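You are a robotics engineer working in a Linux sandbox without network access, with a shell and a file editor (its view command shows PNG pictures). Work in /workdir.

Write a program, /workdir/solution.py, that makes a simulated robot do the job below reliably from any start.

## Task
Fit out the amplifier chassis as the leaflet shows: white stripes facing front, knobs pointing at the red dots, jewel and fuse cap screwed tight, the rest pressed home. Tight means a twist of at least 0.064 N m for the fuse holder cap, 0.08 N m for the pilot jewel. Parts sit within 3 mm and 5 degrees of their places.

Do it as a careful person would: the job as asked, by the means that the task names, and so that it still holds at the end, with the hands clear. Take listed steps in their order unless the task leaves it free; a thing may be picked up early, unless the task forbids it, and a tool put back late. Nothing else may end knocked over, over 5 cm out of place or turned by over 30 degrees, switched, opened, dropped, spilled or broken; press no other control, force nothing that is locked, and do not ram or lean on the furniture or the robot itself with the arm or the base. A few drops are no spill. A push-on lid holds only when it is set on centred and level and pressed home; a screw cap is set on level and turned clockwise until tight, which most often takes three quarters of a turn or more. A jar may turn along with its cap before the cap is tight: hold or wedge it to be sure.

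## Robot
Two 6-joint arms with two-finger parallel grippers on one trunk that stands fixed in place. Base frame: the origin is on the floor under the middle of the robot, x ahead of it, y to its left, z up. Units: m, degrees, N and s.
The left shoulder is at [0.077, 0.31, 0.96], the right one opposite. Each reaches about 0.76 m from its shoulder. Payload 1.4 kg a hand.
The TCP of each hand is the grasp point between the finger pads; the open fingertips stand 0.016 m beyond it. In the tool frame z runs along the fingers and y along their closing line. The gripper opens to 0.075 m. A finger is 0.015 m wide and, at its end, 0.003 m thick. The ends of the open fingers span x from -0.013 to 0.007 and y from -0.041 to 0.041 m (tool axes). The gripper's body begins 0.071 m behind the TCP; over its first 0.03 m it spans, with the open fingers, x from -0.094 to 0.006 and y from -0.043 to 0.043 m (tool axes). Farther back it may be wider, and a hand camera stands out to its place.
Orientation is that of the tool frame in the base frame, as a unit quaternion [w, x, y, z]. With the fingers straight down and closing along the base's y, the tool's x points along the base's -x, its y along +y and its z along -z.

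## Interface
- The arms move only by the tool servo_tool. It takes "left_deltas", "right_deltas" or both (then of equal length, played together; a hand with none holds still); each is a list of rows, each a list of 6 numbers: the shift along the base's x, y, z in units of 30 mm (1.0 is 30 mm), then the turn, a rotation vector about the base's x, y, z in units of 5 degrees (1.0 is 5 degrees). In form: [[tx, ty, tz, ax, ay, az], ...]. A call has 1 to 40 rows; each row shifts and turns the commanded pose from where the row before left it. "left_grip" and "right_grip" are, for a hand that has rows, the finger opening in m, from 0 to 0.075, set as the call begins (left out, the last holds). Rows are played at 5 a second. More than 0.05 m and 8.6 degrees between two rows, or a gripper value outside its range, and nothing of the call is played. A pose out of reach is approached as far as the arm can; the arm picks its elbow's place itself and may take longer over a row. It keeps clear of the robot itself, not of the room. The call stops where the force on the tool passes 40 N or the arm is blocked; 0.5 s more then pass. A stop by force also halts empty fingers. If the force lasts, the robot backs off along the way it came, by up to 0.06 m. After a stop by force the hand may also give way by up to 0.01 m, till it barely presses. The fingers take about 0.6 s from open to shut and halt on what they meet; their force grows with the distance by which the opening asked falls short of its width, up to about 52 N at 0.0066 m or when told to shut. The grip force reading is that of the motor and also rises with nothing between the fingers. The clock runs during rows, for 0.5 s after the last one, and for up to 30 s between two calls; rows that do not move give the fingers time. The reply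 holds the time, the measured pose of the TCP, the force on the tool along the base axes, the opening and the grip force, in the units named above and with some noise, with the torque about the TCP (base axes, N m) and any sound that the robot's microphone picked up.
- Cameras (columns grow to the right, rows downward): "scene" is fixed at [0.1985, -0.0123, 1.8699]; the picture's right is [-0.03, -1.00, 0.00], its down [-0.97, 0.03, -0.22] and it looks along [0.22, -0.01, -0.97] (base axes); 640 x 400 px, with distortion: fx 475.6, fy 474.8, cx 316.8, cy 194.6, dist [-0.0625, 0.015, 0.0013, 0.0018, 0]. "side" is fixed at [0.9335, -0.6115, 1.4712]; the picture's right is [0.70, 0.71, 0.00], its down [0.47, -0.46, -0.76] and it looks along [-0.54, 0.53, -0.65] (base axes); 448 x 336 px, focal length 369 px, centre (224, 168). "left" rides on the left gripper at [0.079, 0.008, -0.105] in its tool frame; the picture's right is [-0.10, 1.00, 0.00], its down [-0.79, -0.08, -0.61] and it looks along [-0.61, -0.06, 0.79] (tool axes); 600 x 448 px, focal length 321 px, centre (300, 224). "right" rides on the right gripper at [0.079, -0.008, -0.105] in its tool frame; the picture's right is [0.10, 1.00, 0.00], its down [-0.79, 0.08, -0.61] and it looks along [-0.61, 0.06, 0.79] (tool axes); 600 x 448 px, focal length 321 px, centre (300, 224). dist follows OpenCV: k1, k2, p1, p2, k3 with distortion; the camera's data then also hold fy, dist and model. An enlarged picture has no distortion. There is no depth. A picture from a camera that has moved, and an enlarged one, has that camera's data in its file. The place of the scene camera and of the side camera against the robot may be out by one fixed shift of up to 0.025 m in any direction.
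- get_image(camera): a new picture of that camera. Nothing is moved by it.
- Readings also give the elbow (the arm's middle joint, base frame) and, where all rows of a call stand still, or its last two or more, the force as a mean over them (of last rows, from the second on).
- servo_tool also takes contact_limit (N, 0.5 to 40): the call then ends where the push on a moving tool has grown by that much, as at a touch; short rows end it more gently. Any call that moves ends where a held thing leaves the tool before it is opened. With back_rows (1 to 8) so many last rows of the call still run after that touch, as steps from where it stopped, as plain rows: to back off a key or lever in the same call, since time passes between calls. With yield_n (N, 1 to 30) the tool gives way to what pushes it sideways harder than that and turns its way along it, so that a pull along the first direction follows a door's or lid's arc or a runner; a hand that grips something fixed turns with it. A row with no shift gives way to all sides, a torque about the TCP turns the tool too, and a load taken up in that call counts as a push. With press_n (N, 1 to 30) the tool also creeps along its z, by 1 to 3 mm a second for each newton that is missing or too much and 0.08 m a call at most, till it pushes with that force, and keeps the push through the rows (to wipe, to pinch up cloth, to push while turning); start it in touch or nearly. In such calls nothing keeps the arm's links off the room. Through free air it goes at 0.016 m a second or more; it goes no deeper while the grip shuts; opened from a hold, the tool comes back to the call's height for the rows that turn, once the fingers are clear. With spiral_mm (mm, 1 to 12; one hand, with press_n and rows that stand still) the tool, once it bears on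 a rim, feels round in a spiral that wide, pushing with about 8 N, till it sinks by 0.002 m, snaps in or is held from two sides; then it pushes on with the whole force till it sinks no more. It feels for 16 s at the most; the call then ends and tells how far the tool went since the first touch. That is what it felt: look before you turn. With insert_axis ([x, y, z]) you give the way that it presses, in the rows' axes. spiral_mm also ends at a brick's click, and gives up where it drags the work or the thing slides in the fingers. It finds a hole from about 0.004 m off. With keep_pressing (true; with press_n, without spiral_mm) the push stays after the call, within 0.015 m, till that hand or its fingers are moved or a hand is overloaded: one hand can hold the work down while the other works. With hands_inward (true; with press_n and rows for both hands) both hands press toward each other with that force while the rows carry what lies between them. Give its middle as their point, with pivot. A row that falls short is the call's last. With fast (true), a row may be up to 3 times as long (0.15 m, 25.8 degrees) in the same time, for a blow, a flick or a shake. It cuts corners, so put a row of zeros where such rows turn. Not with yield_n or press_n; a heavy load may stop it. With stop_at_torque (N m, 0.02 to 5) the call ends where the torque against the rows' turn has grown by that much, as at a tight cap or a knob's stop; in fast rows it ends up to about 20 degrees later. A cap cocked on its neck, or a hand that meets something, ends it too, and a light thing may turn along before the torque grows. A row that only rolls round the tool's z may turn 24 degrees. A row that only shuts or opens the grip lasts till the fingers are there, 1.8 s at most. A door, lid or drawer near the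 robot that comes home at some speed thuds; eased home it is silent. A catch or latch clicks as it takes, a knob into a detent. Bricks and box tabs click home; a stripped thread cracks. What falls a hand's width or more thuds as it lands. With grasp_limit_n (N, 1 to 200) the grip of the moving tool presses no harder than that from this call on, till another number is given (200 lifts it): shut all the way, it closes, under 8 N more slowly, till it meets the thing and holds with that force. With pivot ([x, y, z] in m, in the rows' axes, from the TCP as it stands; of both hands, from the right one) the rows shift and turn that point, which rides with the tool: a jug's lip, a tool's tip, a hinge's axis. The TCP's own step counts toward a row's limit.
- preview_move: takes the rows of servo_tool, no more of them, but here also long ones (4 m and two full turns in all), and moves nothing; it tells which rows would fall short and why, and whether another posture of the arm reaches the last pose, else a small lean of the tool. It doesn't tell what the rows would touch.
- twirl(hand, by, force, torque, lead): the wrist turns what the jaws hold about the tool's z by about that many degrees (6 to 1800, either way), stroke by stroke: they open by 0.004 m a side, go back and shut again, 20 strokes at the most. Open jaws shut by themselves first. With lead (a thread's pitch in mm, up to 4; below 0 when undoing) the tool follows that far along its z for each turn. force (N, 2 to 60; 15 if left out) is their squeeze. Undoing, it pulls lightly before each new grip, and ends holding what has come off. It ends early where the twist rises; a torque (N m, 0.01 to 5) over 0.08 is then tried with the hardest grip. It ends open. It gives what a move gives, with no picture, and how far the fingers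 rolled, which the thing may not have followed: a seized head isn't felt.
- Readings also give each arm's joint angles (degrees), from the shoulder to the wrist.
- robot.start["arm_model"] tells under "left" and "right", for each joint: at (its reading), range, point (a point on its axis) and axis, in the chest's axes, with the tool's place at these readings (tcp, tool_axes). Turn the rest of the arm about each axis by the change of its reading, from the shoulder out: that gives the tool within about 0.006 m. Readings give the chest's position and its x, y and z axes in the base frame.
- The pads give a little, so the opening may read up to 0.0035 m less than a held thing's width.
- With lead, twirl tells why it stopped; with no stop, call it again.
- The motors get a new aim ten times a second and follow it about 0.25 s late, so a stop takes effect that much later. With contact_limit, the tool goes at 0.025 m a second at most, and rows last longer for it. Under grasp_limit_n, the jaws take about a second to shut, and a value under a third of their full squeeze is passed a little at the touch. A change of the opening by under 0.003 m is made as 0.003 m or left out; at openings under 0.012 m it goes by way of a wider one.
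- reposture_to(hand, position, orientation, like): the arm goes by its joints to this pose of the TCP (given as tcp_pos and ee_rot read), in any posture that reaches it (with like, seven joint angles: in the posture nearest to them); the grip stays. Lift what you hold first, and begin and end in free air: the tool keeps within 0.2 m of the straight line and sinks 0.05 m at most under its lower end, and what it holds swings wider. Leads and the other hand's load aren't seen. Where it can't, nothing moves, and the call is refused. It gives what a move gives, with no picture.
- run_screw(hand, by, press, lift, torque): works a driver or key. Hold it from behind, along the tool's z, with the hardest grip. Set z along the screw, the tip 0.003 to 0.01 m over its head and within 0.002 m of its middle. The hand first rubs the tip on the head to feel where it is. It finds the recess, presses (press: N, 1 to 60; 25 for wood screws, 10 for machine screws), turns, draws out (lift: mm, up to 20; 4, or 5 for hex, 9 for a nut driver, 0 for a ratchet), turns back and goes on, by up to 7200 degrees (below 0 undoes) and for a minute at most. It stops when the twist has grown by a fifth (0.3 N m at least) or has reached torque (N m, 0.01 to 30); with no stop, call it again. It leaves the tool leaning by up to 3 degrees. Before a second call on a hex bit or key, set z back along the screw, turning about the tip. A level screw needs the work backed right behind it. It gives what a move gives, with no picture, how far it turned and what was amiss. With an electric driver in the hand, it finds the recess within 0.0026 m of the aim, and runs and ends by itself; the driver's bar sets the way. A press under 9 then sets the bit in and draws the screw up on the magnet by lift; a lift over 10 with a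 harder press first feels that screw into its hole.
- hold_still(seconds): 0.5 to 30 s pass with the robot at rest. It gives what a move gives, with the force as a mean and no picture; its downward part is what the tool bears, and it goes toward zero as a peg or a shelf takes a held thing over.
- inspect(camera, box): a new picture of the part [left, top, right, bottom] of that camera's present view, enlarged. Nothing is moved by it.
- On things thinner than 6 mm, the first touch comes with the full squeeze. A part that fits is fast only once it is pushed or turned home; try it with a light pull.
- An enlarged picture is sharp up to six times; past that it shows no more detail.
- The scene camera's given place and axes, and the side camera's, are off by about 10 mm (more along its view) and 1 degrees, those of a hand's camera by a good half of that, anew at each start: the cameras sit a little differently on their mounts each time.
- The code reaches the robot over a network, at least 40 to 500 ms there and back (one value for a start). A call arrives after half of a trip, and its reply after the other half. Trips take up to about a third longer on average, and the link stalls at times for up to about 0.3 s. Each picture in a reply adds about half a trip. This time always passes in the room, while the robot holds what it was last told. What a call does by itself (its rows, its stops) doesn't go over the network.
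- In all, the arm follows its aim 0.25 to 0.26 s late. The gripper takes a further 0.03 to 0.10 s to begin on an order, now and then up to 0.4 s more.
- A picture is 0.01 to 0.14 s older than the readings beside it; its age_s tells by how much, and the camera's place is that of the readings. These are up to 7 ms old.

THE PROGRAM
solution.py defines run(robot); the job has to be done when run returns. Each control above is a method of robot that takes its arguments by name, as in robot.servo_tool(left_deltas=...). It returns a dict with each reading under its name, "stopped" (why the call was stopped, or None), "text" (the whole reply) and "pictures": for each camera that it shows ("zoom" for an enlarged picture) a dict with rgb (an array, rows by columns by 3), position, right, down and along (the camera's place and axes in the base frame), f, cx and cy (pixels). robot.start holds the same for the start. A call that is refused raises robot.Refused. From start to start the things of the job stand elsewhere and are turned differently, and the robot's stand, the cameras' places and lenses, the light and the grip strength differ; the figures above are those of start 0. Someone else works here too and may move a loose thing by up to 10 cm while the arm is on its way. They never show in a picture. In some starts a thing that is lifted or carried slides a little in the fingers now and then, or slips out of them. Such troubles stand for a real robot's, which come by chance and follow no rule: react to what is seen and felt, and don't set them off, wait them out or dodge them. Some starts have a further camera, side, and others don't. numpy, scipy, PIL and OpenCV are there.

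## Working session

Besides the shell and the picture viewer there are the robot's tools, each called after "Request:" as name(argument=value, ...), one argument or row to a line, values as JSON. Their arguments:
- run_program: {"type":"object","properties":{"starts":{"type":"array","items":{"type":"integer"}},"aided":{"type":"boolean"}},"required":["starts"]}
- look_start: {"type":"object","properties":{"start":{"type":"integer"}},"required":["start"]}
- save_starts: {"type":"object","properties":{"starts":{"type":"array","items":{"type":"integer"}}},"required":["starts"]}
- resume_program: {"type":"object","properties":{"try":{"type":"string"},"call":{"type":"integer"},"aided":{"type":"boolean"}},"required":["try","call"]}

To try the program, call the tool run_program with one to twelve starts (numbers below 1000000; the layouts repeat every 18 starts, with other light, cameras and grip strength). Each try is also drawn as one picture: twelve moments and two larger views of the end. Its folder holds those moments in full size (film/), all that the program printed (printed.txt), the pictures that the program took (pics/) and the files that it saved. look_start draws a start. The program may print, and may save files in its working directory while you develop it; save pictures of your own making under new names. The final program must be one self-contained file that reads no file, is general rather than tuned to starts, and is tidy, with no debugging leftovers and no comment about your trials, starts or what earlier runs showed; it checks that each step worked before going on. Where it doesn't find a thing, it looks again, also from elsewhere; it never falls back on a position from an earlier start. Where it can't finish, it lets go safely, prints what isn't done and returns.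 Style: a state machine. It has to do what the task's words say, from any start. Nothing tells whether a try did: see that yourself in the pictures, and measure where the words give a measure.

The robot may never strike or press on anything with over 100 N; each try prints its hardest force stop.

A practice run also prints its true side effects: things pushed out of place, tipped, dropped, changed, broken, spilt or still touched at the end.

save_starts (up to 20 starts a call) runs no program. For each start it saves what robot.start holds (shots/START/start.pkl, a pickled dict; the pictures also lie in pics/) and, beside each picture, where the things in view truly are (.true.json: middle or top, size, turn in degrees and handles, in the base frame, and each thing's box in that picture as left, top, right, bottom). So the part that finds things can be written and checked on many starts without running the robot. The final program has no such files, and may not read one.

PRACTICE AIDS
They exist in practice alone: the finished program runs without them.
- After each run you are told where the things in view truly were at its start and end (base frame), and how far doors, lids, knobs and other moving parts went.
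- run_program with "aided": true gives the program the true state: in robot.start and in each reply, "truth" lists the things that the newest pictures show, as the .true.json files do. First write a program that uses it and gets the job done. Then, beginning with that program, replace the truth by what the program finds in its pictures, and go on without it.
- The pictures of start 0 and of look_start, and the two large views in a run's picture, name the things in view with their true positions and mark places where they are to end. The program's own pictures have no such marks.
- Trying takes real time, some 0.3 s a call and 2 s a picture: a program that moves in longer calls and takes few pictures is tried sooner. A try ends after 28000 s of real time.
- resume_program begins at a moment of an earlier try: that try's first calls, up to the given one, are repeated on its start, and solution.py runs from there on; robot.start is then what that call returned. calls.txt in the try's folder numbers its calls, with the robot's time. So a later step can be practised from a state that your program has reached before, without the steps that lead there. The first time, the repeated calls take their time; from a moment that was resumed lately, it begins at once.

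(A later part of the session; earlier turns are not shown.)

View /workdir/dev/v/m0.png

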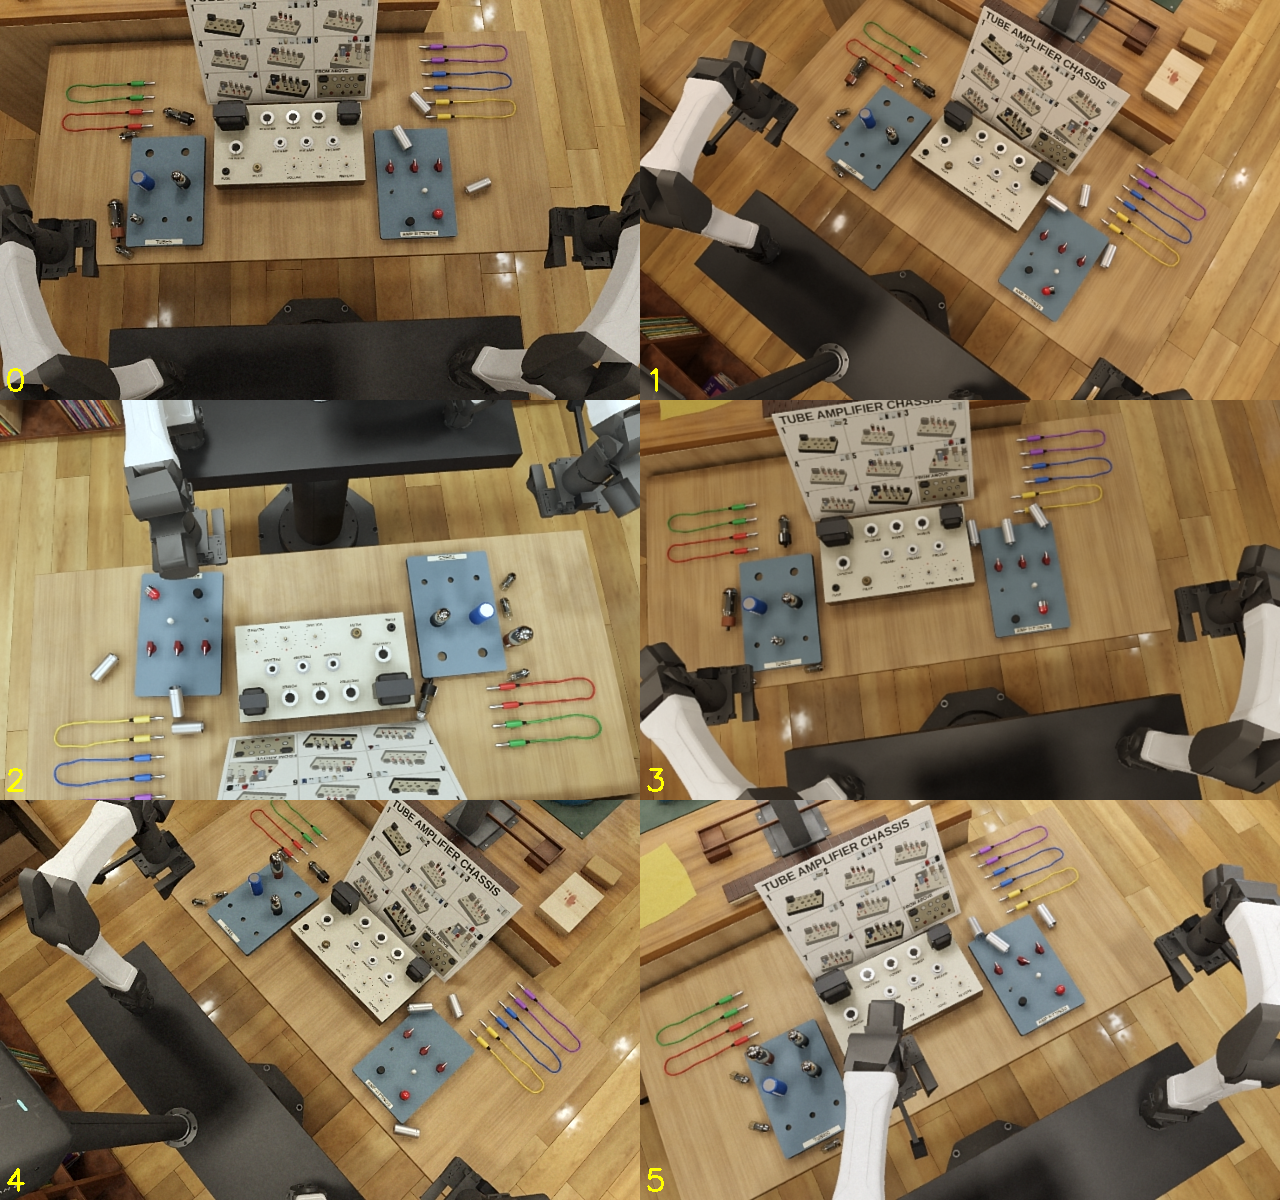

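View /workdir/dev/v/m1.png

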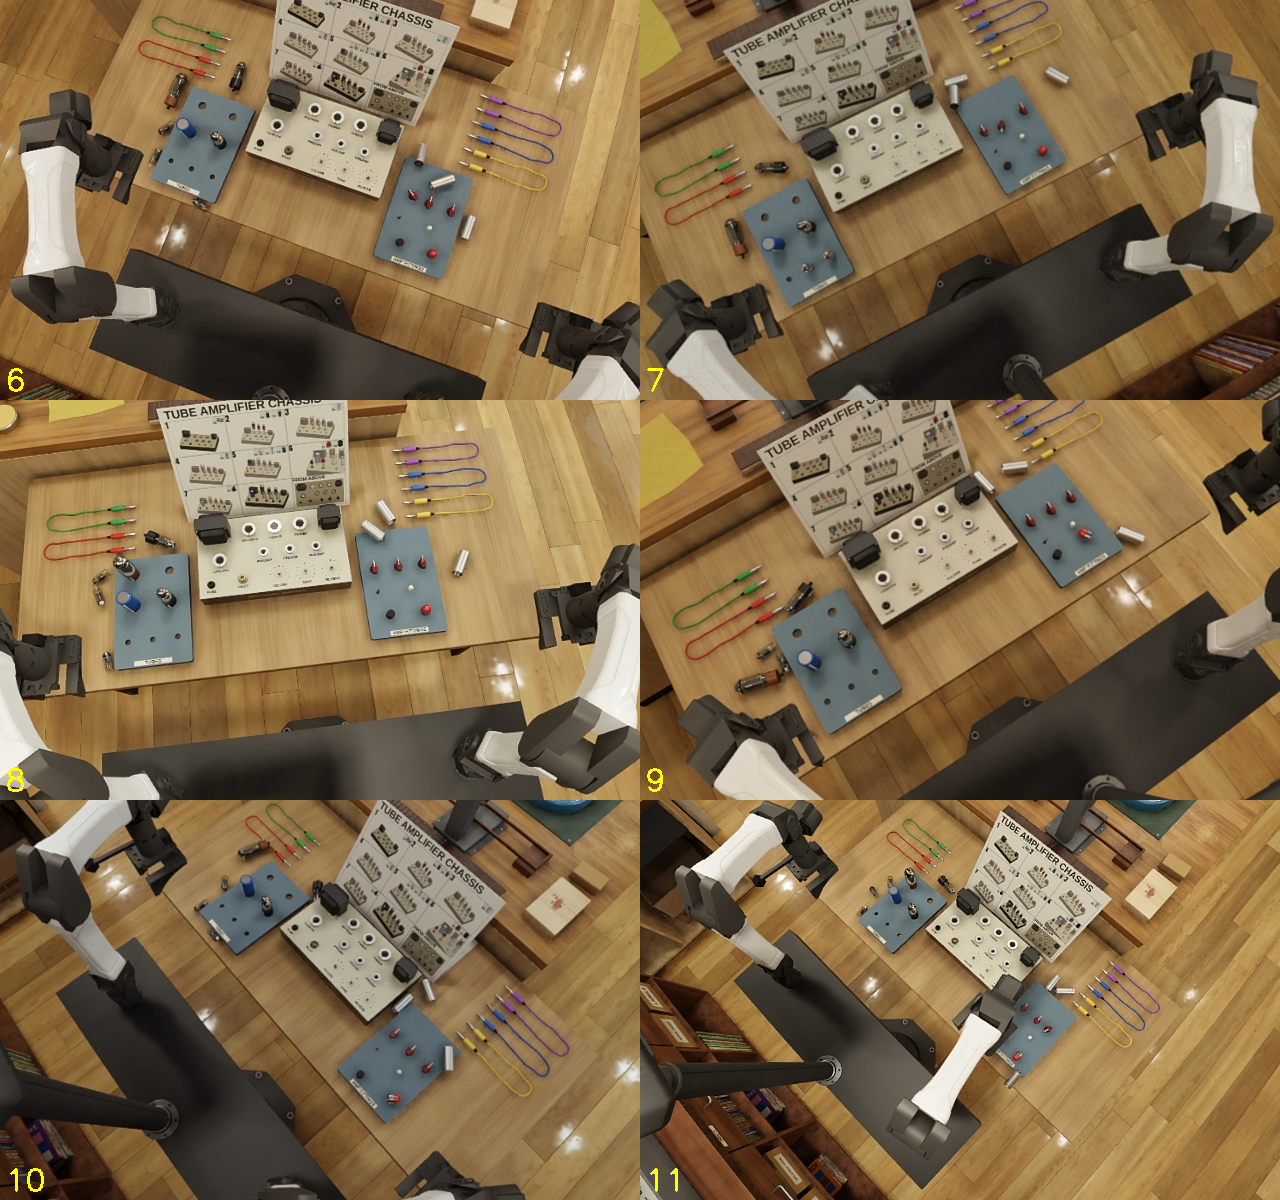

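View /workdir/dev/v/m2.png

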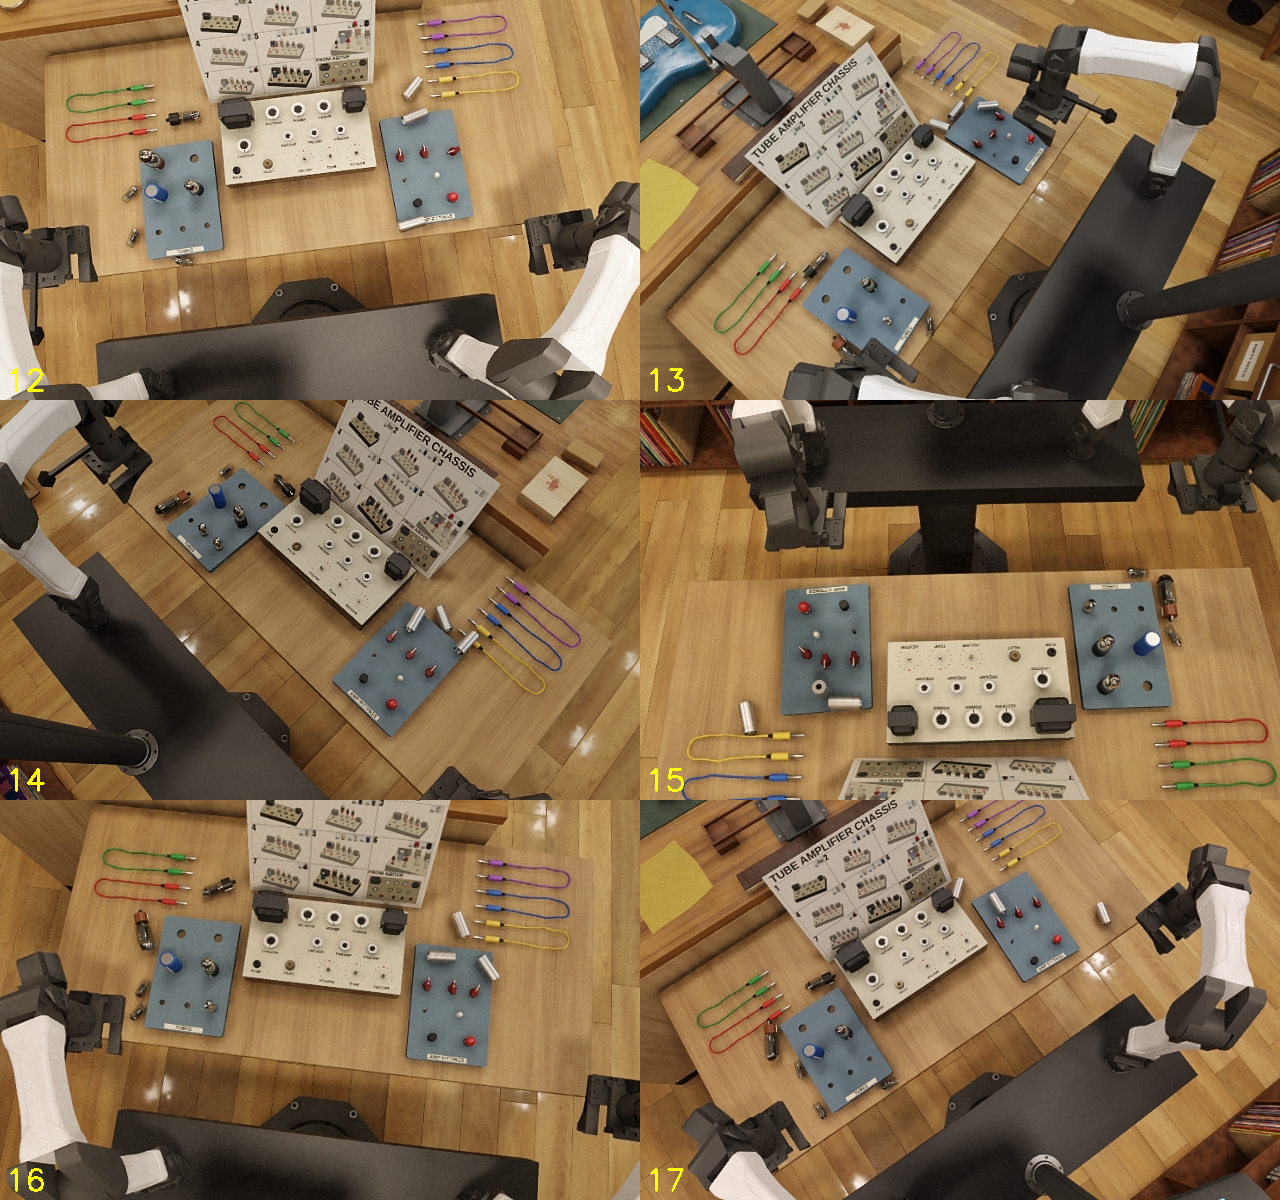

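```bash
cd /workdir; python3 -c "
import json,glob
for i in range(18):
    th={}
    for f in glob.glob(f'shots/{i}/pics/*.true.json'):
        for t in json.load(open(f))['things']:
            th[(t['name'],tuple(t['centre']))]=t
    print('---',i,len(th))
    if i<5:
      for k in sorted(th):
        t=th[k]; print('  ',t['name'],t['centre'],t['yaw'],t['tilt'],t['foot_top_z'], {a:b for a,b in t.items() if a not in('name','centre','yaw','tilt','foot_top_z','box','size')} or '')
    else:
      print('; '.join(f\"{th[k]['name']} {th[k]['centre']} {th[k]['yaw']:.0f}/{th[k]['tilt']}\" for k in sorted(th) if th[k]['tilt']>5 or 'knob' in k[0]))
"
cat > solution.py <<'E'
import numpy as np, cv2
def run(robot):
    for i,(c,b) in enumerate([('scene',[200,0,380,112]),('scene',[205,90,375,196]),('scene',[100,100,240,260]),('scene',[360,90,520,250])]):
        r=robot.inspect(camera=c,box=b)
        print(r['text'])
        print({k:(v if k!='rgb' else v.shape) for k,v in r['pictures']['zoom'].items()})
    r=robot.get_image(camera='left'); print(r['text']); print(r.keys())
E
```

```text
--- 0 16
   can capacitor [0.503, 0.4, 0.786] -90.0 0 [0.746, 0.826] 
   fuse holder cap [0.388, -0.233, 0.766] 76.0 0 [0.756, 0.776] 
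   mains fuse [0.463, -0.195, 0.761] -90.0 0 [0.745, 0.777] 
   pilot bulb [0.463, -0.275, 0.76] -90.0 0 [0.747, 0.773] 
   pilot jewel [0.403, -0.3, 0.772] -90.0 0 [0.756, 0.788] 
   pointer knob [0.525, -0.255, 0.765] -90.0 0 [0.756, 0.774] 
   pointer knob [0.525, -0.195, 0.765] -90.0 0 [0.756, 0.774] 
   power tube [0.503, 0.31, 0.791] -90.0 0 [0.746, 0.835] 
   power tube [0.681, 0.33, 0.755] -14.0 92 [0.734, 0.776] 
   preamp tube [0.339, 0.452, 0.75] 62.0 90 [0.74, 0.761] 
   preamp tube [0.413, 0.415, 0.779] -90.0 0 [0.751, 0.808] 
   preamp tube [0.636, 0.457, 0.75] 100.0 90 [0.74, 0.761] 
   rectifier tube [0.415, 0.473, 0.758] -171.0 90 [0.74, 0.777] 
   tube shield [0.472, -0.409, 0.754] 22.0 90 [0.734, 0.773] 
   tube shield [0.597, -0.23, 0.77] -65.0 90 [0.751, 0.789] 
   tube shield [0.695, -0.286, 0.754] 127.0 90 [0.734, 0.773] 
--- 1 16
   can capacitor [0.503, 0.35, 0.786] -90.0 0 [0.746, 0.826] 
   fuse holder cap [0.422, -0.263, 0.766] -90.0 0 [0.756, 0.776] 
   mains fuse [0.463, -0.245, 0.761] -90.0 0 [0.745, 0.777] 
   pilot bulb [0.463, -0.325, 0.76] -90.0 0 [0.747, 0.773] 
   pilot jewel [0.406, -0.334, 0.767] 64.0 95 [0.751, 0.783] 
   pointer knob [0.525, -0.305, 0.765] -90.0 0 [0.756, 0.774] 
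   pointer knob [0.525, -0.245, 0.765] -90.0 0 [0.756, 0.774] 
   power tube [0.503, 0.26, 0.791] -90.0 0 [0.746, 0.835] 
   power tube [0.687, 0.291, 0.755] 169.0 92 [0.734, 0.776] 
   preamp tube [0.336, 0.335, 0.75] -102.0 90 [0.74, 0.761] 
   preamp tube [0.442, 0.44, 0.75] 171.0 90 [0.737, 0.763] 
   preamp tube [0.486, 0.441, 0.75] 138.0 90 [0.74, 0.761] 
   rectifier tube [0.611, 0.492, 0.759] -83.0 90 [0.735, 0.782] 
   tube shield [0.582, -0.418, 0.754] 9.0 90 [0.74, 0.767] 
   tube shield [0.615, -0.224, 0.769] 2.0 89 [0.752, 0.787] 
   tube shield [0.685, -0.276, 0.754] -159.0 90 [0.74, 0.767] 
--- 2 16
   can capacitor [0.503, 0.3, 0.786] -90.0 0 [0.746, 0.826] 
   fuse holder cap [0.397, -0.312, 0.766] -94.0 0 [0.756, 0.776] 
   mains fuse [0.459, -0.296, 0.761] -94.0 0 [0.745, 0.777] 
   pilot bulb [0.453, -0.376, 0.76] -94.0 0 [0.747, 0.773] 
   pilot jewel [0.389, -0.412, 0.767] 118.0 95 [0.751, 0.783] 
   pointer knob [0.517, -0.36, 0.765] -94.0 0 [0.756, 0.774] 
   pointer knob [0.521, -0.3, 0.765] -94.0 0 [0.756, 0.774] 
   power tube [0.503, 0.21, 0.791] -90.0 0 [0.746, 0.835] 
   power tube [0.672, 0.161, 0.755] -107.0 92 [0.734, 0.776] 
   preamp tube [0.427, 0.388, 0.75] 134.0 90 [0.74, 0.761] 
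   preamp tube [0.488, 0.373, 0.75] -176.0 90 [0.74, 0.761] 
   preamp tube [0.638, 0.373, 0.75] 11.0 90 [0.735, 0.765] 
   rectifier tube [0.561, 0.368, 0.794] 51.0 0 [0.74, 0.849] 
   tube shield [0.542, -0.525, 0.754] 45.0 90 [0.735, 0.773] 
   tube shield [0.629, -0.366, 0.765] -38.0 116 [0.736, 0.794] 
   tube shield [0.685, -0.347, 0.753] -1.0 90 [0.736, 0.77] 
--- 3 16
   can capacitor [0.503, 0.5, 0.786] -90.0 0 [0.746, 0.826] 
   fuse holder cap [0.387, -0.115, 0.766] -67.0 0 [0.756, 0.776] 
   mains fuse [0.463, -0.095, 0.761] -90.0 0 [0.745, 0.777] 
   pilot bulb [0.463, -0.175, 0.76] -90.0 0 [0.747, 0.773] 
   pilot jewel [0.405, -0.185, 0.767] -107.0 95 [0.751, 0.783] 
   pointer knob [0.525, -0.155, 0.765] -90.0 0 [0.756, 0.774] 
   pointer knob [0.525, -0.095, 0.765] -90.0 0 [0.756, 0.774] 
   power tube [0.503, 0.41, 0.791] -90.0 0 [0.746, 0.835] 
   power tube [0.693, 0.427, 0.755] -90.0 92 [0.734, 0.776] 
   preamp tube [0.336, 0.547, 0.75] -123.0 90 [0.74, 0.761] 
   preamp tube [0.339, 0.383, 0.75] -90.0 90 [0.74, 0.761] 
   preamp tube [0.413, 0.455, 0.779] -90.0 0 [0.751, 0.808] 
   rectifier tube [0.512, 0.578, 0.758] 173.0 90 [0.74, 0.777] 
   tube shield [0.605, -0.132, 0.769] 90.0 89 [0.752, 0.787] 
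   tube shield [0.62, -0.046, 0.753] 93.0 90 [0.734, 0.773] 
   tube shield [0.635, -0.215, 0.769] -58.0 87 [0.75, 0.787] 
--- 4 16
   can capacitor [0.503, 0.4, 0.786] -90.0 0 [0.746, 0.826] 
   fuse holder cap [0.403, -0.215, 0.766] -90.0 0 [0.756, 0.776] 
   mains fuse [0.463, -0.195, 0.761] -90.0 0 [0.745, 0.777] 
   pilot bulb [0.463, -0.275, 0.76] -90.0 0 [0.747, 0.773] 
   pilot jewel [0.403, -0.3, 0.772] -90.0 0 [0.756, 0.788] 
   pointer knob [0.525, -0.255, 0.765] -90.0 0 [0.756, 0.774] 
   pointer knob [0.525, -0.195, 0.765] -90.0 0 [0.756, 0.774] 
   power tube [0.503, 0.31, 0.791] -90.0 0 [0.746, 0.835] 
   power tube [0.68, 0.327, 0.755] 169.0 92 [0.734, 0.776] 
   preamp tube [0.356, 0.486, 0.75] 130.0 90 [0.74, 0.761] 
   preamp tube [0.412, 0.468, 0.75] 61.0 90 [0.737, 0.763] 
   preamp tube [0.643, 0.446, 0.75] -1.0 90 [0.735, 0.765] 
   rectifier tube [0.583, 0.4, 0.801] -90.0 0 [0.746, 0.855] 
   tube shield [0.346, -0.366, 0.754] -178.0 90 [0.74, 0.767] 
   tube shield [0.596, -0.167, 0.769] -131.0 89 [0.752, 0.786] 
   tube shield [0.677, -0.228, 0.754] 63.0 90 [0.74, 0.767] 
--- 5 16
pointer knob [0.513, -0.262, 0.765] 127/0; pointer knob [0.525, -0.195, 0.765] -90/0; preamp tube [0.332, 0.346, 0.75] -91/90; preamp tube [0.447, 0.478, 0.75] 139/90; preamp tube [0.575, 0.479, 0.75] 130/90; tube shield [0.585, -0.228, 0.77] -68/90; tube shield [0.601, -0.384, 0.754] 1/90; tube shield [0.652, -0.201, 0.762] 74/73
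--- 6 16
pointer knob [0.525, -0.205, 0.765] -90/0; pointer knob [0.529, -0.158, 0.765] -31/0; power tube [0.682, 0.386, 0.755] 87/92; preamp tube [0.32, 0.346, 0.75] 162/90; preamp tube [0.398, 0.511, 0.75] -4/90; preamp tube [0.482, 0.516, 0.75] 147/90; rectifier tube [0.585, 0.529, 0.758] 179/90; tube shield [0.499, -0.32, 0.754] 178/90; tube shield [0.585, -0.219, 0.77] -141/90; tube shield [0.636, -0.146, 0.766] -1/116
--- 7 16
pointer knob [0.496, -0.249, 0.765] 60/0; pointer knob [0.509, -0.202, 0.765] -88/0; power tube [0.674, 0.332, 0.755] 146/92; preamp tube [0.4, 0.483, 0.75] 27/90; rectifier tube [0.547, 0.485, 0.758] 176/90; tube shield [0.557, -0.452, 0.754] -57/90; tube shield [0.626, -0.176, 0.763] 63/110; tube shield [0.668, -0.202, 0.753] 171/90
--- 8 16
pointer knob [0.525, -0.253, 0.765] -90/0; pointer knob [0.525, -0.193, 0.765] -90/0; power tube [0.669, 0.333, 0.755] -36/92; preamp tube [0.373, 0.465, 0.75] 104/90; preamp tube [0.538, 0.488, 0.75] -162/90; preamp tube [0.591, 0.485, 0.75] 127/90; tube shield [0.515, -0.412, 0.754] 60/90; tube shield [0.62, -0.206, 0.769] 129/89; tube shield [0.675, -0.247, 0.754] 23/90
--- 9 16
pilot jewel [0.427, -0.333, 0.767] -45/95; pointer knob [0.525, -0.305, 0.765] -90/0; pointer knob [0.525, -0.245, 0.765] -90/0; power tube [0.656, 0.306, 0.756] 114/92; preamp tube [0.377, 0.435, 0.75] 26/90; preamp tube [0.543, 0.408, 0.75] 88/90; preamp tube [0.586, 0.43, 0.75] 94/90; rectifier tube [0.531, 0.471, 0.758] 164/90; tube shield [0.368, -0.431, 0.754] -56/90; tube shield [0.67, -0.302, 0.754] -115/90; tube shield [0.673, -0.212, 0.754] -174/90
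--- 10 16
pilot jewel [0.407, -0.314, 0.768] 36/95; pointer knob [0.525, -0.255, 0.765] -90/0; pointer knob [0.525, -0.195, 0.765] -90/0; power tube [0.656, 0.267, 0.755] -55/92; preamp tube [0.339, 0.358, 0.75] -90/90; preamp tube [0.369, 0.462, 0.75] 179/90; preamp tube [0.469, 0.482, 0.75] -130/90; rectifier tube [0.611, 0.515, 0.759] 77/90; tube shield [0.58, -0.335, 0.769] 137/91; tube shield [0.603, -0.148, 0.754] 92/90; tube shield [0.682, -0.169, 0.754] -116/90
--- 11 16
pilot jewel [0.389, -0.385, 0.767] -115/95; pointer knob [0.525, -0.355, 0.765] -90/0; pointer knob [0.525, -0.295, 0.765] -90/0; power tube [0.671, 0.213, 0.755] 180/92; preamp tube [0.383, 0.364, 0.75] 100/90; preamp tube [0.468, 0.388, 0.75] 76/90; preamp tube [0.537, 0.376, 0.75] -135/90; tube shield [0.327, -0.424, 0.761] -142/69; tube shield [0.657, -0.308, 0.753] -86/90; tube shield [0.665, -0.357, 0.754] -138/90
--- 12 16
pointer knob [0.507, -0.425, 0.765] 14/0; pointer knob [0.513, -0.295, 0.765] -88/0; pointer knob [0.514, -0.355, 0.765] -88/0; power tube [0.68, 0.229, 0.755] -6/92; preamp tube [0.322, 0.253, 0.75] 77/90; preamp tube [0.392, 0.378, 0.75] -27/90; preamp tube [0.502, 0.379, 0.75] 45/90; tube shield [0.342, -0.295, 0.77] -171/90; tube shield [0.605, -0.346, 0.77] -168/90; tube shield [0.683, -0.355, 0.754] 135/90
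--- 13 16
pointer knob [0.506, -0.248, 0.765] 6/0; pointer knob [0.525, -0.195, 0.765] -90/0; power tube [0.665, 0.356, 0.755] -175/92; preamp tube [0.325, 0.303, 0.75] -141/90; preamp tube [0.367, 0.465, 0.75] 151/90; rectifier tube [0.451, 0.47, 0.758] -4/90; tube shield [0.574, -0.324, 0.77] 132/90; tube shield [0.649, -0.26, 0.754] -87/90; tube shield [0.659, -0.185, 0.754] -74/90
--- 14 16
pointer knob [0.525, -0.255, 0.765] -90/0; pointer knob [0.525, -0.195, 0.765] -90/0; power tube [0.648, 0.305, 0.755] 165/92; preamp tube [0.573, 0.464, 0.75] 179/90; rectifier tube [0.395, 0.481, 0.758] -10/90; tube shield [0.595, -0.208, 0.77] 103/90; tube shield [0.637, -0.333, 0.768] -77/94; tube shield [0.652, -0.255, 0.753] -30/90
--- 15 16
pointer knob [0.512, -0.203, 0.765] -87/0; pointer knob [0.515, -0.263, 0.765] -87/0; preamp tube [0.324, 0.427, 0.75] 170/90; preamp tube [0.474, 0.478, 0.75] 117/90; rectifier tube [0.39, 0.478, 0.758] -3/90; tube shield [0.601, -0.217, 0.77] -2/90; tube shield [0.625, -0.417, 0.754] 107/90
--- 16 16
pointer knob [0.525, -0.255, 0.765] -90/0; pointer knob [0.525, -0.195, 0.765] -90/0; power tube [0.707, 0.327, 0.755] 37/92; preamp tube [0.382, 0.468, 0.75] 55/90; preamp tube [0.439, 0.468, 0.75] 71/90; rectifier tube [0.576, 0.489, 0.758] 22/90; tube shield [0.579, -0.333, 0.769] 130/91; tube shield [0.593, -0.222, 0.77] 4/90; tube shield [0.682, -0.266, 0.754] 114/90
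--- 17 16
pointer knob [0.516, -0.42, 0.765] -94/0; pointer knob [0.52, -0.36, 0.765] -94/0; pointer knob [0.524, -0.3, 0.765] -94/0; power tube [0.666, 0.196, 0.756] 80/92; preamp tube [0.332, 0.187, 0.75] 168/90; preamp tube [0.375, 0.372, 0.75] 93/90; preamp tube [0.496, 0.363, 0.75] 166/90; rectifier tube [0.6, 0.386, 0.758] -25/90; tube shield [0.384, -0.559, 0.754] -108/90; tube shield [0.572, -0.326, 0.77] -96/90; tube shield [0.678, -0.265, 0.754] -140/90
```

Request:
run_program(
  starts=[0],
  aided=true,
)

```text
start 0: the program ran to its end; ended at 0 s after 5 calls; force stops 0; side effects: none; picture: runs/002_start0/film.png
truly, at the start (base frame, m): mains fuse middle [0.463, -0.195, 0.761], turned -90.0 degrees; rectifier tube middle [0.415, 0.473, 0.758], turned -171.0 degrees; power tube middle [0.681, 0.33, 0.755], turned -14.0 degrees; power tube middle [0.503, 0.31, 0.791], turned -90.0 degrees; preamp tube middle [0.413, 0.415, 0.779], turned -90.0 degrees; preamp tube middle [0.339, 0.452, 0.75], turned 62.0 degrees; preamp tube middle [0.636, 0.457, 0.75], turned 100.0 degrees; tube shield middle [0.597, -0.23, 0.77], turned -65.0 degrees; tube shield middle [0.695, -0.286, 0.754], turned 127.0 degrees; tube shield middle [0.472, -0.409, 0.754], turned 22.0 degrees; can capacitor middle [0.503, 0.4, 0.786], turned -90.0 degrees; pilot bulb middle [0.463, -0.275, 0.76], turned -90.0 degrees; fuse holder cap middle [0.388, -0.233, 0.766], turned 76.0 degrees; pilot jewel middle [0.403, -0.3, 0.772], turned -90.0 degrees; pointer knob middle [0.525, -0.195, 0.765], turned -90.0 degrees; pointer knob middle [0.525, -0.255, 0.765], turned -90.0 degrees
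truly, at the end (base frame, m): mains fuse middle [0.463, -0.195, 0.761], turned -90.0 degrees; rectifier tube middle [0.415, 0.473, 0.758], turned -171.0 degrees; power tube middle [0.681, 0.33, 0.755], turned -14.0 degrees; power tube middle [0.503, 0.31, 0.791], turned -90.0 degrees; preamp tube middle [0.413, 0.415, 0.779], turned -90.0 degrees; preamp tube middle [0.339, 0.452, 0.75], turned 62.0 degrees; preamp tube middle [0.636, 0.457, 0.75], turned 100.0 degrees; tube shield middle [0.597, -0.23, 0.77], turned -65.0 degrees; tube shield middle [0.695, -0.286, 0.754], turned 127.0 degrees; tube shield middle [0.472, -0.409, 0.754], turned 22.0 degrees; can capacitor middle [0.503, 0.4, 0.786], turned -90.0 degrees; pilot bulb middle [0.463, -0.275, 0.76], turned -90.0 degrees; fuse holder cap middle [0.388, -0.233, 0.766], turned 76.0 degrees; pilot jewel middle [0.403, -0.3, 0.772], turned -90.0 degrees; pointer knob middle [0.525, -0.195, 0.765], turned -90.0 degrees; pointer knob middle [0.525, -0.255, 0.765], turned -90.0 degrees
3.44 times; it has an f, cx and cy of its own
{'position': array([ 0.1985, -0.0123,  1.8699]), 'right': array([-0.0313, -0.9995,  0.    ]), 'down': array([-0.9739,  0.0305, -0.2249]), 'along': array([ 0.2248, -0.007 , -0.9744]), 'f': 1638.2, 'cx': 414.8, 'cy': 682.6, 'age_s': 0.033, 'rgb': (397, 640, 3)}
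3.71 times; it has an f, cx and cy of its own
{'position': array([ 0.1985, -0.0123,  1.8699]), 'right': array([-0.0313, -0.9995,  0.    ]), 'down': array([-0.9739,  0.0305, -0.2249]), 'along': array([ 0.2248, -0.007 , -0.9744]), 'f': 1762.9, 'cx': 420.7, 'cy': 391.6, 'age_s': 0.023, 'rgb': (397, 640, 3)}
2.44 times; it has an f, cx and cy of its own
{'position': array([ 0.1985, -0.0123,  1.8699]), 'right': array([-0.0313, -0.9995,  0.    ]), 'down': array([-0.9739,  0.0305, -0.2249]), 'along': array([ 0.2248, -0.007 , -0.9744]), 'f': 1158.4, 'cx': 682.5, 'cy': 235.1, 'age_s': 0.027, 'rgb': (397, 640, 3)}
2.45 times; it has an f, cx and cy of its own
{'position': array([ 0.1985, -0.0123,  1.8699]), 'right': array([-0.0313, -0.9995,  0.    ]), 'down': array([-0.9739,  0.0305, -0.2249]), 'along': array([ 0.2248, -0.007 , -0.9744]), 'f': 1163.4, 'cx': 15.5, 'cy': 259.8, 'age_s': 0.041, 'rgb': (397, 640, 3)}
taken
dict_keys(['stopped', 'text', 'taken', 'truth', 'pictures'])
```

```bash
cd /workdir; ls -R runs/002_start0; cat runs/002_start0/calls.txt; cat runs/002_start0/printed.txt | head -20
```

```text
runs/002_start0:
calls.txt
film
film.png
pics
printed.txt
solution.py

runs/002_start0/film:
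00_0s.png
01_0s.png
02_0s.png
03_0s.png
04_0s.png
05_0s.png
06_0s.png
07_0s.png
08_0s.png
09_0s.png
10_0s.png
11_0s.png

runs/002_start0/pics:
000_left.json
000_left.png
000_right.json
000_right.png
000_scene.json
000_scene.png
000_side.json
000_side.png
001_zoom.json
001_zoom.png
002_zoom.json
002_zoom.png
003_zoom.json
003_zoom.png
004_zoom.json
004_zoom.png
005_left.json
005_left.png
1 0.1 s inspect
2 0.1 s inspect
3 0.2 s inspect
4 0.3 s inspect
5 0.4 s get_image
3.44 times; it has an f, cx and cy of its own
{'position': array([ 0.1985, -0.0123,  1.8699]), 'right': array([-0.0313, -0.9995,  0.    ]), 'down': array([-0.9739,  0.0305, -0.2249]), 'along': array([ 0.2248, -0.007 , -0.9744]), 'f': 1638.2, 'cx': 414.8, 'cy': 682.6, 'age_s': 0.033, 'rgb': (397, 640, 3)}
3.71 times; it has an f, cx and cy of its own
{'position': array([ 0.1985, -0.0123,  1.8699]), 'right': array([-0.0313, -0.9995,  0.    ]), 'down': array([-0.9739,  0.0305, -0.2249]), 'along': array([ 0.2248, -0.007 , -0.9744]), 'f': 1762.9, 'cx': 420.7, 'cy': 391.6, 'age_s': 0.023, 'rgb': (397, 640, 3)}
2.44 times; it has an f, cx and cy of its own
{'position': array([ 0.1985, -0.0123,  1.8699]), 'right': array([-0.0313, -0.9995,  0.    ]), 'down': array([-0.9739,  0.0305, -0.2249]), 'along': array([ 0.2248, -0.007 , -0.9744]), 'f': 1158.4, 'cx': 682.5, 'cy': 235.1, 'age_s': 0.027, 'rgb': (397, 640, 3)}
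2.45 times; it has an f, cx and cy of its own
{'position': array([ 0.1985, -0.0123,  1.8699]), 'right': array([-0.0313, -0.9995,  0.    ]), 'down': array([-0.9739,  0.0305, -0.2249]), 'along': array([ 0.2248, -0.007 , -0.9744]), 'f': 1163.4, 'cx': 15.5, 'cy': 259.8, 'age_s': 0.041, 'rgb': (397, 640, 3)}
taken
dict_keys(['stopped', 'text', 'taken', 'truth', 'pictures'])
```

View /workdir/runs/002_start0/film.png

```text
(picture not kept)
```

```bash
cd /workdir; python3 -c "
import cv2, numpy as np
ims=[cv2.imread(f'runs/002_start0/pics/00{i}_zoom.png') for i in range(1,5)]
cv2.imwrite('dev/v/a.png', np.vstack([np.hstack(ims[:2]),np.hstack(ims[2:])]))
"
```

```text
(no output)
```

View /workdir/dev/v/a.png

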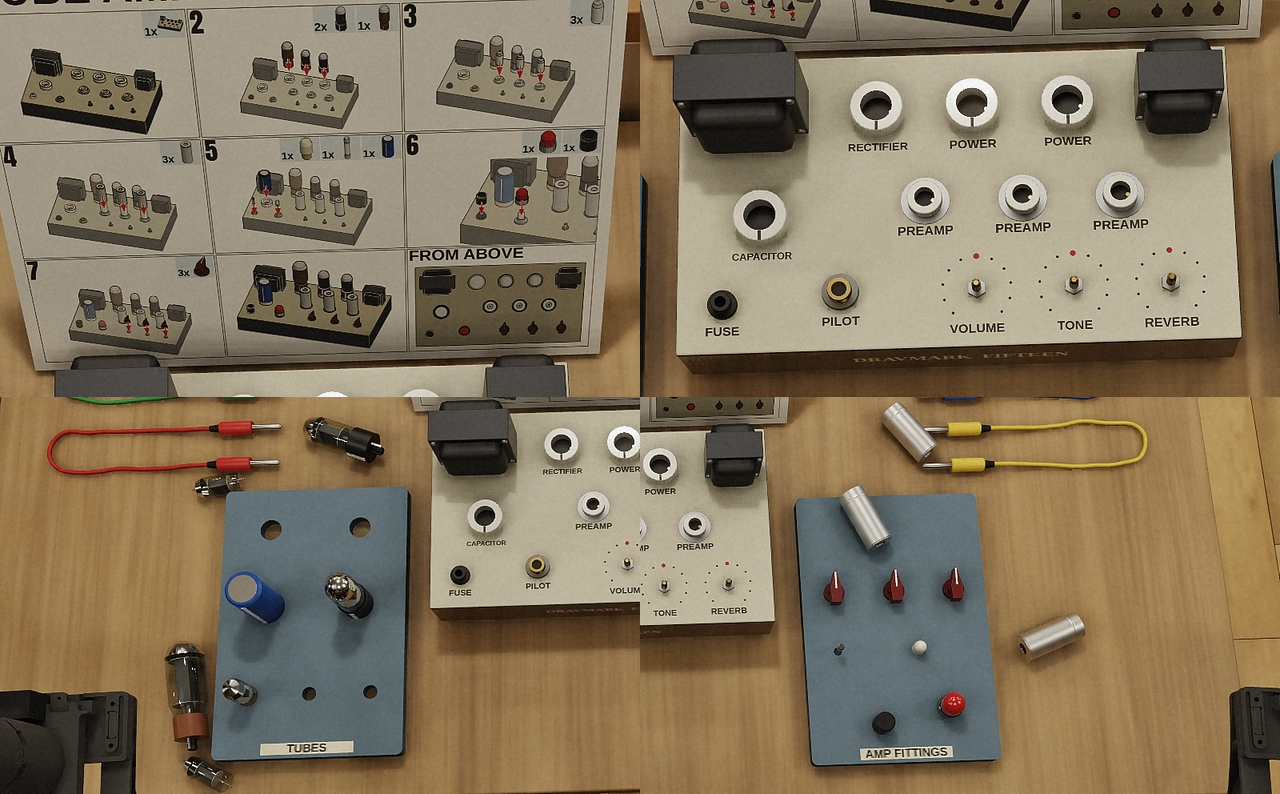

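```bash
cd /workdir; cat > dev/kin0.py <<'E'
import numpy as np, pickle, json, cv2
from scipy.spatial.transform import Rotation as Ro
np.set_printoptions(precision=4,suppress=True,linewidth=160)
def load(i): return pickle.load(open(f'/workdir/shots/{i}/start.pkl','rb'))
def fk(m,q):
    R=np.eye(3); p=np.zeros(3); pts=[];ax=[]
    for j in range(7):
        a=np.array(m['axis'][j]); o=np.array(m['point'][j])
        pts.append(R@o+p); ax.append(R@a)
        if j==2: continue
        r=Ro.from_rotvec(a/np.linalg.norm(a)*np.radians(q[j]-m['at'][j])).as_matrix()
        p=p+R@(o-r@o); R=R@r
    return R@np.array(m['tcp'])+p, R@np.array(m['tool_axes']).T, np.array(pts), np.array(ax)
if __name__=='__main__':
    for i in (0,2,5):
        s=load(i)
        for h in ('left','right'):
            m=s['arm_model'][h]
            p,R,pts,ax=fk(m,[0,0,0,90,0,90,0])
            print(i,h,m['at']); print(p);print(R); print(np.c_[pts,ax])
    for i in range(18):
        s=load(i); print(i,s['left_tcp_pos'],s['left_ee_rot'],s['right_tcp_pos'],s['right_ee_rot'],s['chest position'],s['pictures']['left']['f'],s['pictures']['right']['f'],s['pictures']['side']['position'],s['pictures']['side']['f'])
E
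python3 dev/kin0.py
```

```text
0 left [-29.78, 4.46, 0.01, 97.85, 77.29, 90.62, -29.68]
[0.5652 0.3    0.2801]
[[ 0.0001  0.0001  1.    ]
 [-0.      1.     -0.0001]
 [-1.     -0.      0.0001]]
[[ 0.06    0.3    -0.0409  0.      0.     -1.    ]
 [ 0.08    0.3     0.      0.0001  1.      0.    ]
 [ 0.08    0.3     0.      0.      0.      0.    ]
 [ 0.08    0.3     0.264   0.0001  1.      0.    ]
 [ 0.3249  0.3     0.324   0.0001  1.      0.    ]
 [ 0.3989  0.2999  0.3636 -0.0001  0.      1.    ]
 [ 0.4342  0.3     0.3241 -1.      0.0001 -0.0001]]
0 right [-36.53, 4.64, 0.0, 92.1, 82.87, 90.74, -36.53]
[ 0.5652 -0.3     0.2799]
[[-0.0002  0.      1.    ]
 [ 0.      1.     -0.    ]
 [-1.      0.     -0.0002]]
[[ 0.06   -0.3    -0.0409  0.      0.      1.    ]
 [ 0.08   -0.3     0.     -0.0001  1.      0.    ]
 [ 0.08   -0.3     0.      0.      0.      0.    ]
 [ 0.08   -0.2999  0.264  -0.0001  1.      0.    ]
 [ 0.325  -0.3     0.3239 -0.0001  1.      0.    ]
 [ 0.399  -0.2999  0.3635 -0.0001 -0.     -1.    ]
 [ 0.4342 -0.3     0.3239  1.     -0.     -0.0002]]
2 left [-21.18, 5.74, 0.01, 96.61, 77.55, 90.69, -21.18]
[0.5652 0.3    0.28  ]
[[ 0.0001  0.0001  1.    ]
 [ 0.      1.     -0.0001]
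 [-1.     -0.      0.0001]]
[[ 0.06    0.3    -0.0409  0.      0.     -1.    ]
 [ 0.08    0.3     0.      0.      1.      0.    ]
 [ 0.08    0.3     0.      0.      0.      0.    ]
 [ 0.08    0.2999  0.264   0.      1.     -0.    ]
 [ 0.325   0.2999  0.324   0.      1.     -0.    ]
 [ 0.3989  0.3     0.3635 -0.0002  0.      1.    ]
 [ 0.4343  0.3     0.324  -1.      0.0001 -0.0001]]
2 right [5.73, 11.04, 0.0, 90.19, 78.71, 89.78, 5.8]
[ 0.5654 -0.3     0.28  ]
[[-0.0001  0.0001  1.    ]
 [-0.0001  1.     -0.0001]
 [-1.     -0.0001 -0.0001]]
[[ 0.06   -0.3    -0.0409  0.      0.      1.    ]
 [ 0.08   -0.3     0.      0.      1.      0.    ]
 [ 0.08   -0.3     0.      0.      0.      0.    ]
 [ 0.08   -0.2999  0.264   0.      1.      0.    ]
 [ 0.3251 -0.3     0.3241  0.      1.     -0.    ]
 [ 0.3991 -0.3001  0.3635 -0.      0.     -1.    ]
 [ 0.4344 -0.3     0.324   1.     -0.0001 -0.0001]]
5 left [29.14, 12.62, 0.01, 88.3, 79.07, 89.6, 29.14]
[0.5654 0.3    0.28  ]
[[-0.0001  0.      1.    ]
 [-0.      1.     -0.    ]
 [-1.     -0.     -0.0001]]
[[ 0.06    0.3    -0.0409  0.      0.     -1.    ]
 [ 0.0801  0.3     0.     -0.0001  1.      0.    ]
 [ 0.0801  0.3     0.      0.      0.      0.    ]
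 [ 0.0801  0.3     0.264  -0.0001  1.     -0.    ]
 [ 0.325   0.3     0.324  -0.0001  1.     -0.    ]
 [ 0.399   0.3     0.3634  0.0001  0.      1.    ]
 [ 0.4343  0.3     0.324  -1.      0.      0.0001]]
5 right [-36.3, 4.57, 0.0, 97.95, 77.07, 90.63, -36.32]
[ 0.5653 -0.3     0.2801]
[[ 0.0001  0.      1.    ]
 [-0.      1.     -0.    ]
 [-1.     -0.      0.0001]]
[[ 0.06   -0.3    -0.0409  0.      0.      1.    ]
 [ 0.08   -0.3    -0.     -0.0001  1.      0.    ]
 [ 0.08   -0.3    -0.      0.      0.      0.    ]
 [ 0.08   -0.3     0.264  -0.0001  1.      0.    ]
 [ 0.325  -0.3     0.3241 -0.0001  1.      0.    ]
 [ 0.3991 -0.3     0.3636  0.      0.0001 -1.    ]
 [ 0.4343 -0.3     0.3241  1.     -0.      0.0001]]
0 [0.2707, 0.4476, 0.9894] [0.0, -0.001, 1.0, 0.006] [0.25, -0.4762, 1.0138] [-0.001, 0.0, 1.0, -0.007] [-0.0001, -0.0001, 0.9599] 321.0 321.0 [ 0.9335 -0.6115  1.4712] 368.9
1 [0.2841, 0.43, 0.9889] [0.002, -0.001, 1.0, 0.007] [0.2353, -0.4951, 0.9897] [-0.001, 0.002, 1.0, -0.007] [0.0001, 0.0, 0.96] 321.0 321.0 [ 0.318  -0.7198  1.5986] 379.8
2 [0.2943, 0.4098, 0.9886] [-0.001, 0.0, 1.0, 0.006] [0.3371, -0.267, 0.99] [0.0, 0.001, 1.0, 0.002] [-0.0001, 0.0, 0.96] 321.0 321.0 [ 0.0939 -0.545   1.7087] 413.2
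3 [0.2433, 0.4837, 0.9883] [0.0, 0.001, 1.0, 0.006] [0.2773, -0.4398, 0.9869] [0.001, 0.001, 1.0, -0.007] [-0.0001, 0.0, 0.9601] 321.0 321.0 [ 1.0727 -0.2445  1.5999] 426.0
4 [0.2712, 0.4493, 0.9885] [0.002, -0.001, 1.0, 0.008] [0.2522, -0.4768, 0.9899] [0.0, 0.001, 1.0, -0.007] [0.0001, 0.0, 0.9602] 321.0 321.0 [0.2237 0.7531 1.5366] 326.3
5 [0.3034, 0.1383, 0.99] [-0.002, 0.0, 1.0, -0.004] [0.2523, -0.4762, 0.9883] [0.0, 0.0, 1.0, -0.007] [0.0, 0.0001, 0.96] 321.0 321.0 [ 1.0728 -0.3725  1.5426] 406.1
6 [0.2622, 0.4596, 1.021] [0.002, 0.0, 1.0, 0.006] [0.2604, -0.4661, 0.9887] [-0.001, 0.001, 1.0, -0.007] [0.0, 0.0001, 0.9599] 321.0 321.0 [0.03   0.7523 1.9855] 455.0
7 [0.2779, 0.4374, 0.9881] [-0.001, 0.001, 1.0, 0.006] [0.2412, -0.4856, 0.9887] [-0.001, 0.002, 1.0, -0.006] [-0.0, -0.0001, 0.9601] 321.0 321.0 [ 0.4338 -0.695   1.5937] 313.4
8 [0.2707, 0.4557, 0.9881] [0.001, -0.001, 1.0, 0.007] [0.2538, -0.4727, 0.9902] [-0.001, 0.004, 1.0, -0.008] [0.0, 0.0001, 0.96] 321.0 321.0 [0.2351 0.633  1.6634] 315.2
9 [0.2844, 0.4302, 0.986] [0.001, 0.0, 1.0, 0.007] [0.234, -0.491, 1.012] [0.0, 0.002, 1.0, -0.006] [0.0001, -0.0002, 0.9601] 321.0 321.0 [ 1.1164 -0.2622  1.5348] 345.6
10 [0.2714, 0.4535, 0.9881] [0.0, 0.001, 1.0, 0.006] [0.2534, -0.4751, 0.9884] [0.0, 0.003, 1.0, -0.008] [0.0002, -0.0002, 0.9601] 321.0 321.0 [1.1608 0.245  1.5856] 383.9
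11 [0.2979, 0.4067, 0.9865] [0.0, 0.0, 1.0, 0.007] [0.3112, -0.2431, 0.9898] [0.0, 0.002, 1.0, 0.003] [0.0001, -0.0001, 0.96] 321.0 321.0 [0.9266 0.3894 1.5862] 333.5
12 [0.2987, 0.4053, 0.9876] [0.001, 0.0, 1.0, 0.007] [0.212, -0.5119, 0.9891] [-0.002, 0.0, 1.0, -0.007] [0.0001, -0.0, 0.9598] 321.0 321.0 [ 0.4546 -0.7089  1.5751] 357.4
13 [0.2751, 0.442, 0.9881] [0.0, 0.001, 1.0, 0.005] [0.3281, -0.22, 0.9898] [0.001, 0.002, 1.0, 0.003] [-0.0001, -0.0001, 0.96] 321.0 321.0 [ 0.1319 -0.6034  1.9189] 461.6
14 [0.2768, 0.4403, 0.9886] [0.002, 0.0, 1.0, 0.007] [0.2444, -0.4831, 0.9882] [0.001, 0.002, 1.0, -0.006] [-0.0002, 0.0, 0.96] 321.0 321.0 [0.6506 0.5875 1.6563] 318.0
15 [0.279, 0.4387, 1.0261] [0.001, -0.001, 1.0, 0.007] [0.3218, -0.2284, 1.0179] [-0.002, 0.001, 1.0, 0.002] [0.0002, 0.0003, 0.9601] 321.0 321.0 [ 0.1344 -0.853   1.0706] 444.0
16 [0.2763, 0.4413, 0.9875] [0.001, 0.0, 1.0, 0.008] [0.244, -0.4827, 0.9893] [-0.001, 0.002, 1.0, -0.007] [0.0001, 0.0, 0.96] 321.0 321.0 [ 1.0067 -0.5603  1.4904] 353.9
17 [0.2978, 0.4042, 0.9873] [0.0, -0.001, 1.0, 0.005] [0.2124, -0.5128, 0.9893] [0.0, 0.003, 1.0, -0.007] [0.0001, 0.0, 0.9599] 321.0 321.0 [ 0.2189 -0.6892  1.6947] 317.0
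```

```bash
cd /workdir; cat > /tmp/a.py <<'E'
import json, numpy as np
np.set_printoptions(precision=4,suppress=True,linewidth=160)
def bp(c,u,v,z):
    d=np.array(c['along'])+(u-c['cx'])/c['f']*np.array(c['right'])+(v-c['cy'])/c['f']*np.array(c['down'])
    p=np.array(c['position']); return p+d*(z-p[2])/d[2]
c=json.load(open('runs/002_start0/pics/002_zoom.json'))
for n,(u,v) in dict(rect=(876,104),p1=(972,101),p2=(1067,98),cap=(760,213),pre1=(925,195),pre2=(1022,192),pre3=(1119,189),fuse=(721,300),pilot=(840,289),k1=(976,284),k2=(1073,280),k3=(1170,277)).items():
    print(n,bp(c,u-640,v,0.80))
for n,(u,v) in dict(fl=(677,356),fr=(1241,338),br=(1225,48)).items(): print(n,bp(c,u-640,v,0.785))
c=json.load(open('runs/002_start0/pics/004_zoom.json'))
print(bp(c,919-640,647-397,0.77),'bulb true .463 -.275',bp(c,883-640,722-397,.776),'cap .388 -.233')
c=json.load(open('runs/002_start0/pics/003_zoom.json'))
print(bp(c,244,589-397,0.826),'cap true .503 .4')
for u,v in[(271,529),(360,527),(309,693),(370,691),(226,492),(408,489),(403,753),(212,757)]: print(bp(c,u,v-397,.756))
E
python3 /tmp/a.py
```

```text
rect [0.64   0.0935 0.8   ]
p1 [0.6401 0.0314 0.8   ]
p2 [ 0.6403 -0.0302  0.8   ]
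cap [0.5682 0.168  0.8   ]
pre1 [0.577  0.0627 0.8   ]
pre2 [0.5771 0.0007 0.8   ]
pre3 [ 0.5771 -0.0614  0.8   ]
fuse [0.5113 0.1922 0.8   ]
pilot [0.5161 0.1172 0.8   ]
k1 [0.5167 0.0313 0.8   ]
k2 [ 0.5174 -0.03    0.8   ]
k3 [ 0.5175 -0.0914  0.8   ]
fl [0.4796 0.2225 0.785 ]
fr [ 0.4802 -0.1358  0.785 ]
br [ 0.6785 -0.136   0.785 ]
[ 0.454  -0.2765  0.77  ] bulb true .463 -.275 [ 0.3804 -0.2348  0.776 ] cap .388 -.233
[0.4934 0.3878 0.826 ] cap true .503 .4
[0.575  0.3908 0.756 ]
[0.5743 0.3012 0.756 ]
[0.406  0.3456 0.756 ]
[0.4061 0.2862 0.756 ]
[0.6159 0.4383 0.756 ]
[0.6133 0.2537 0.756 ]
[0.3444 0.2526 0.756 ]
[0.3463 0.4364 0.756 ]
```

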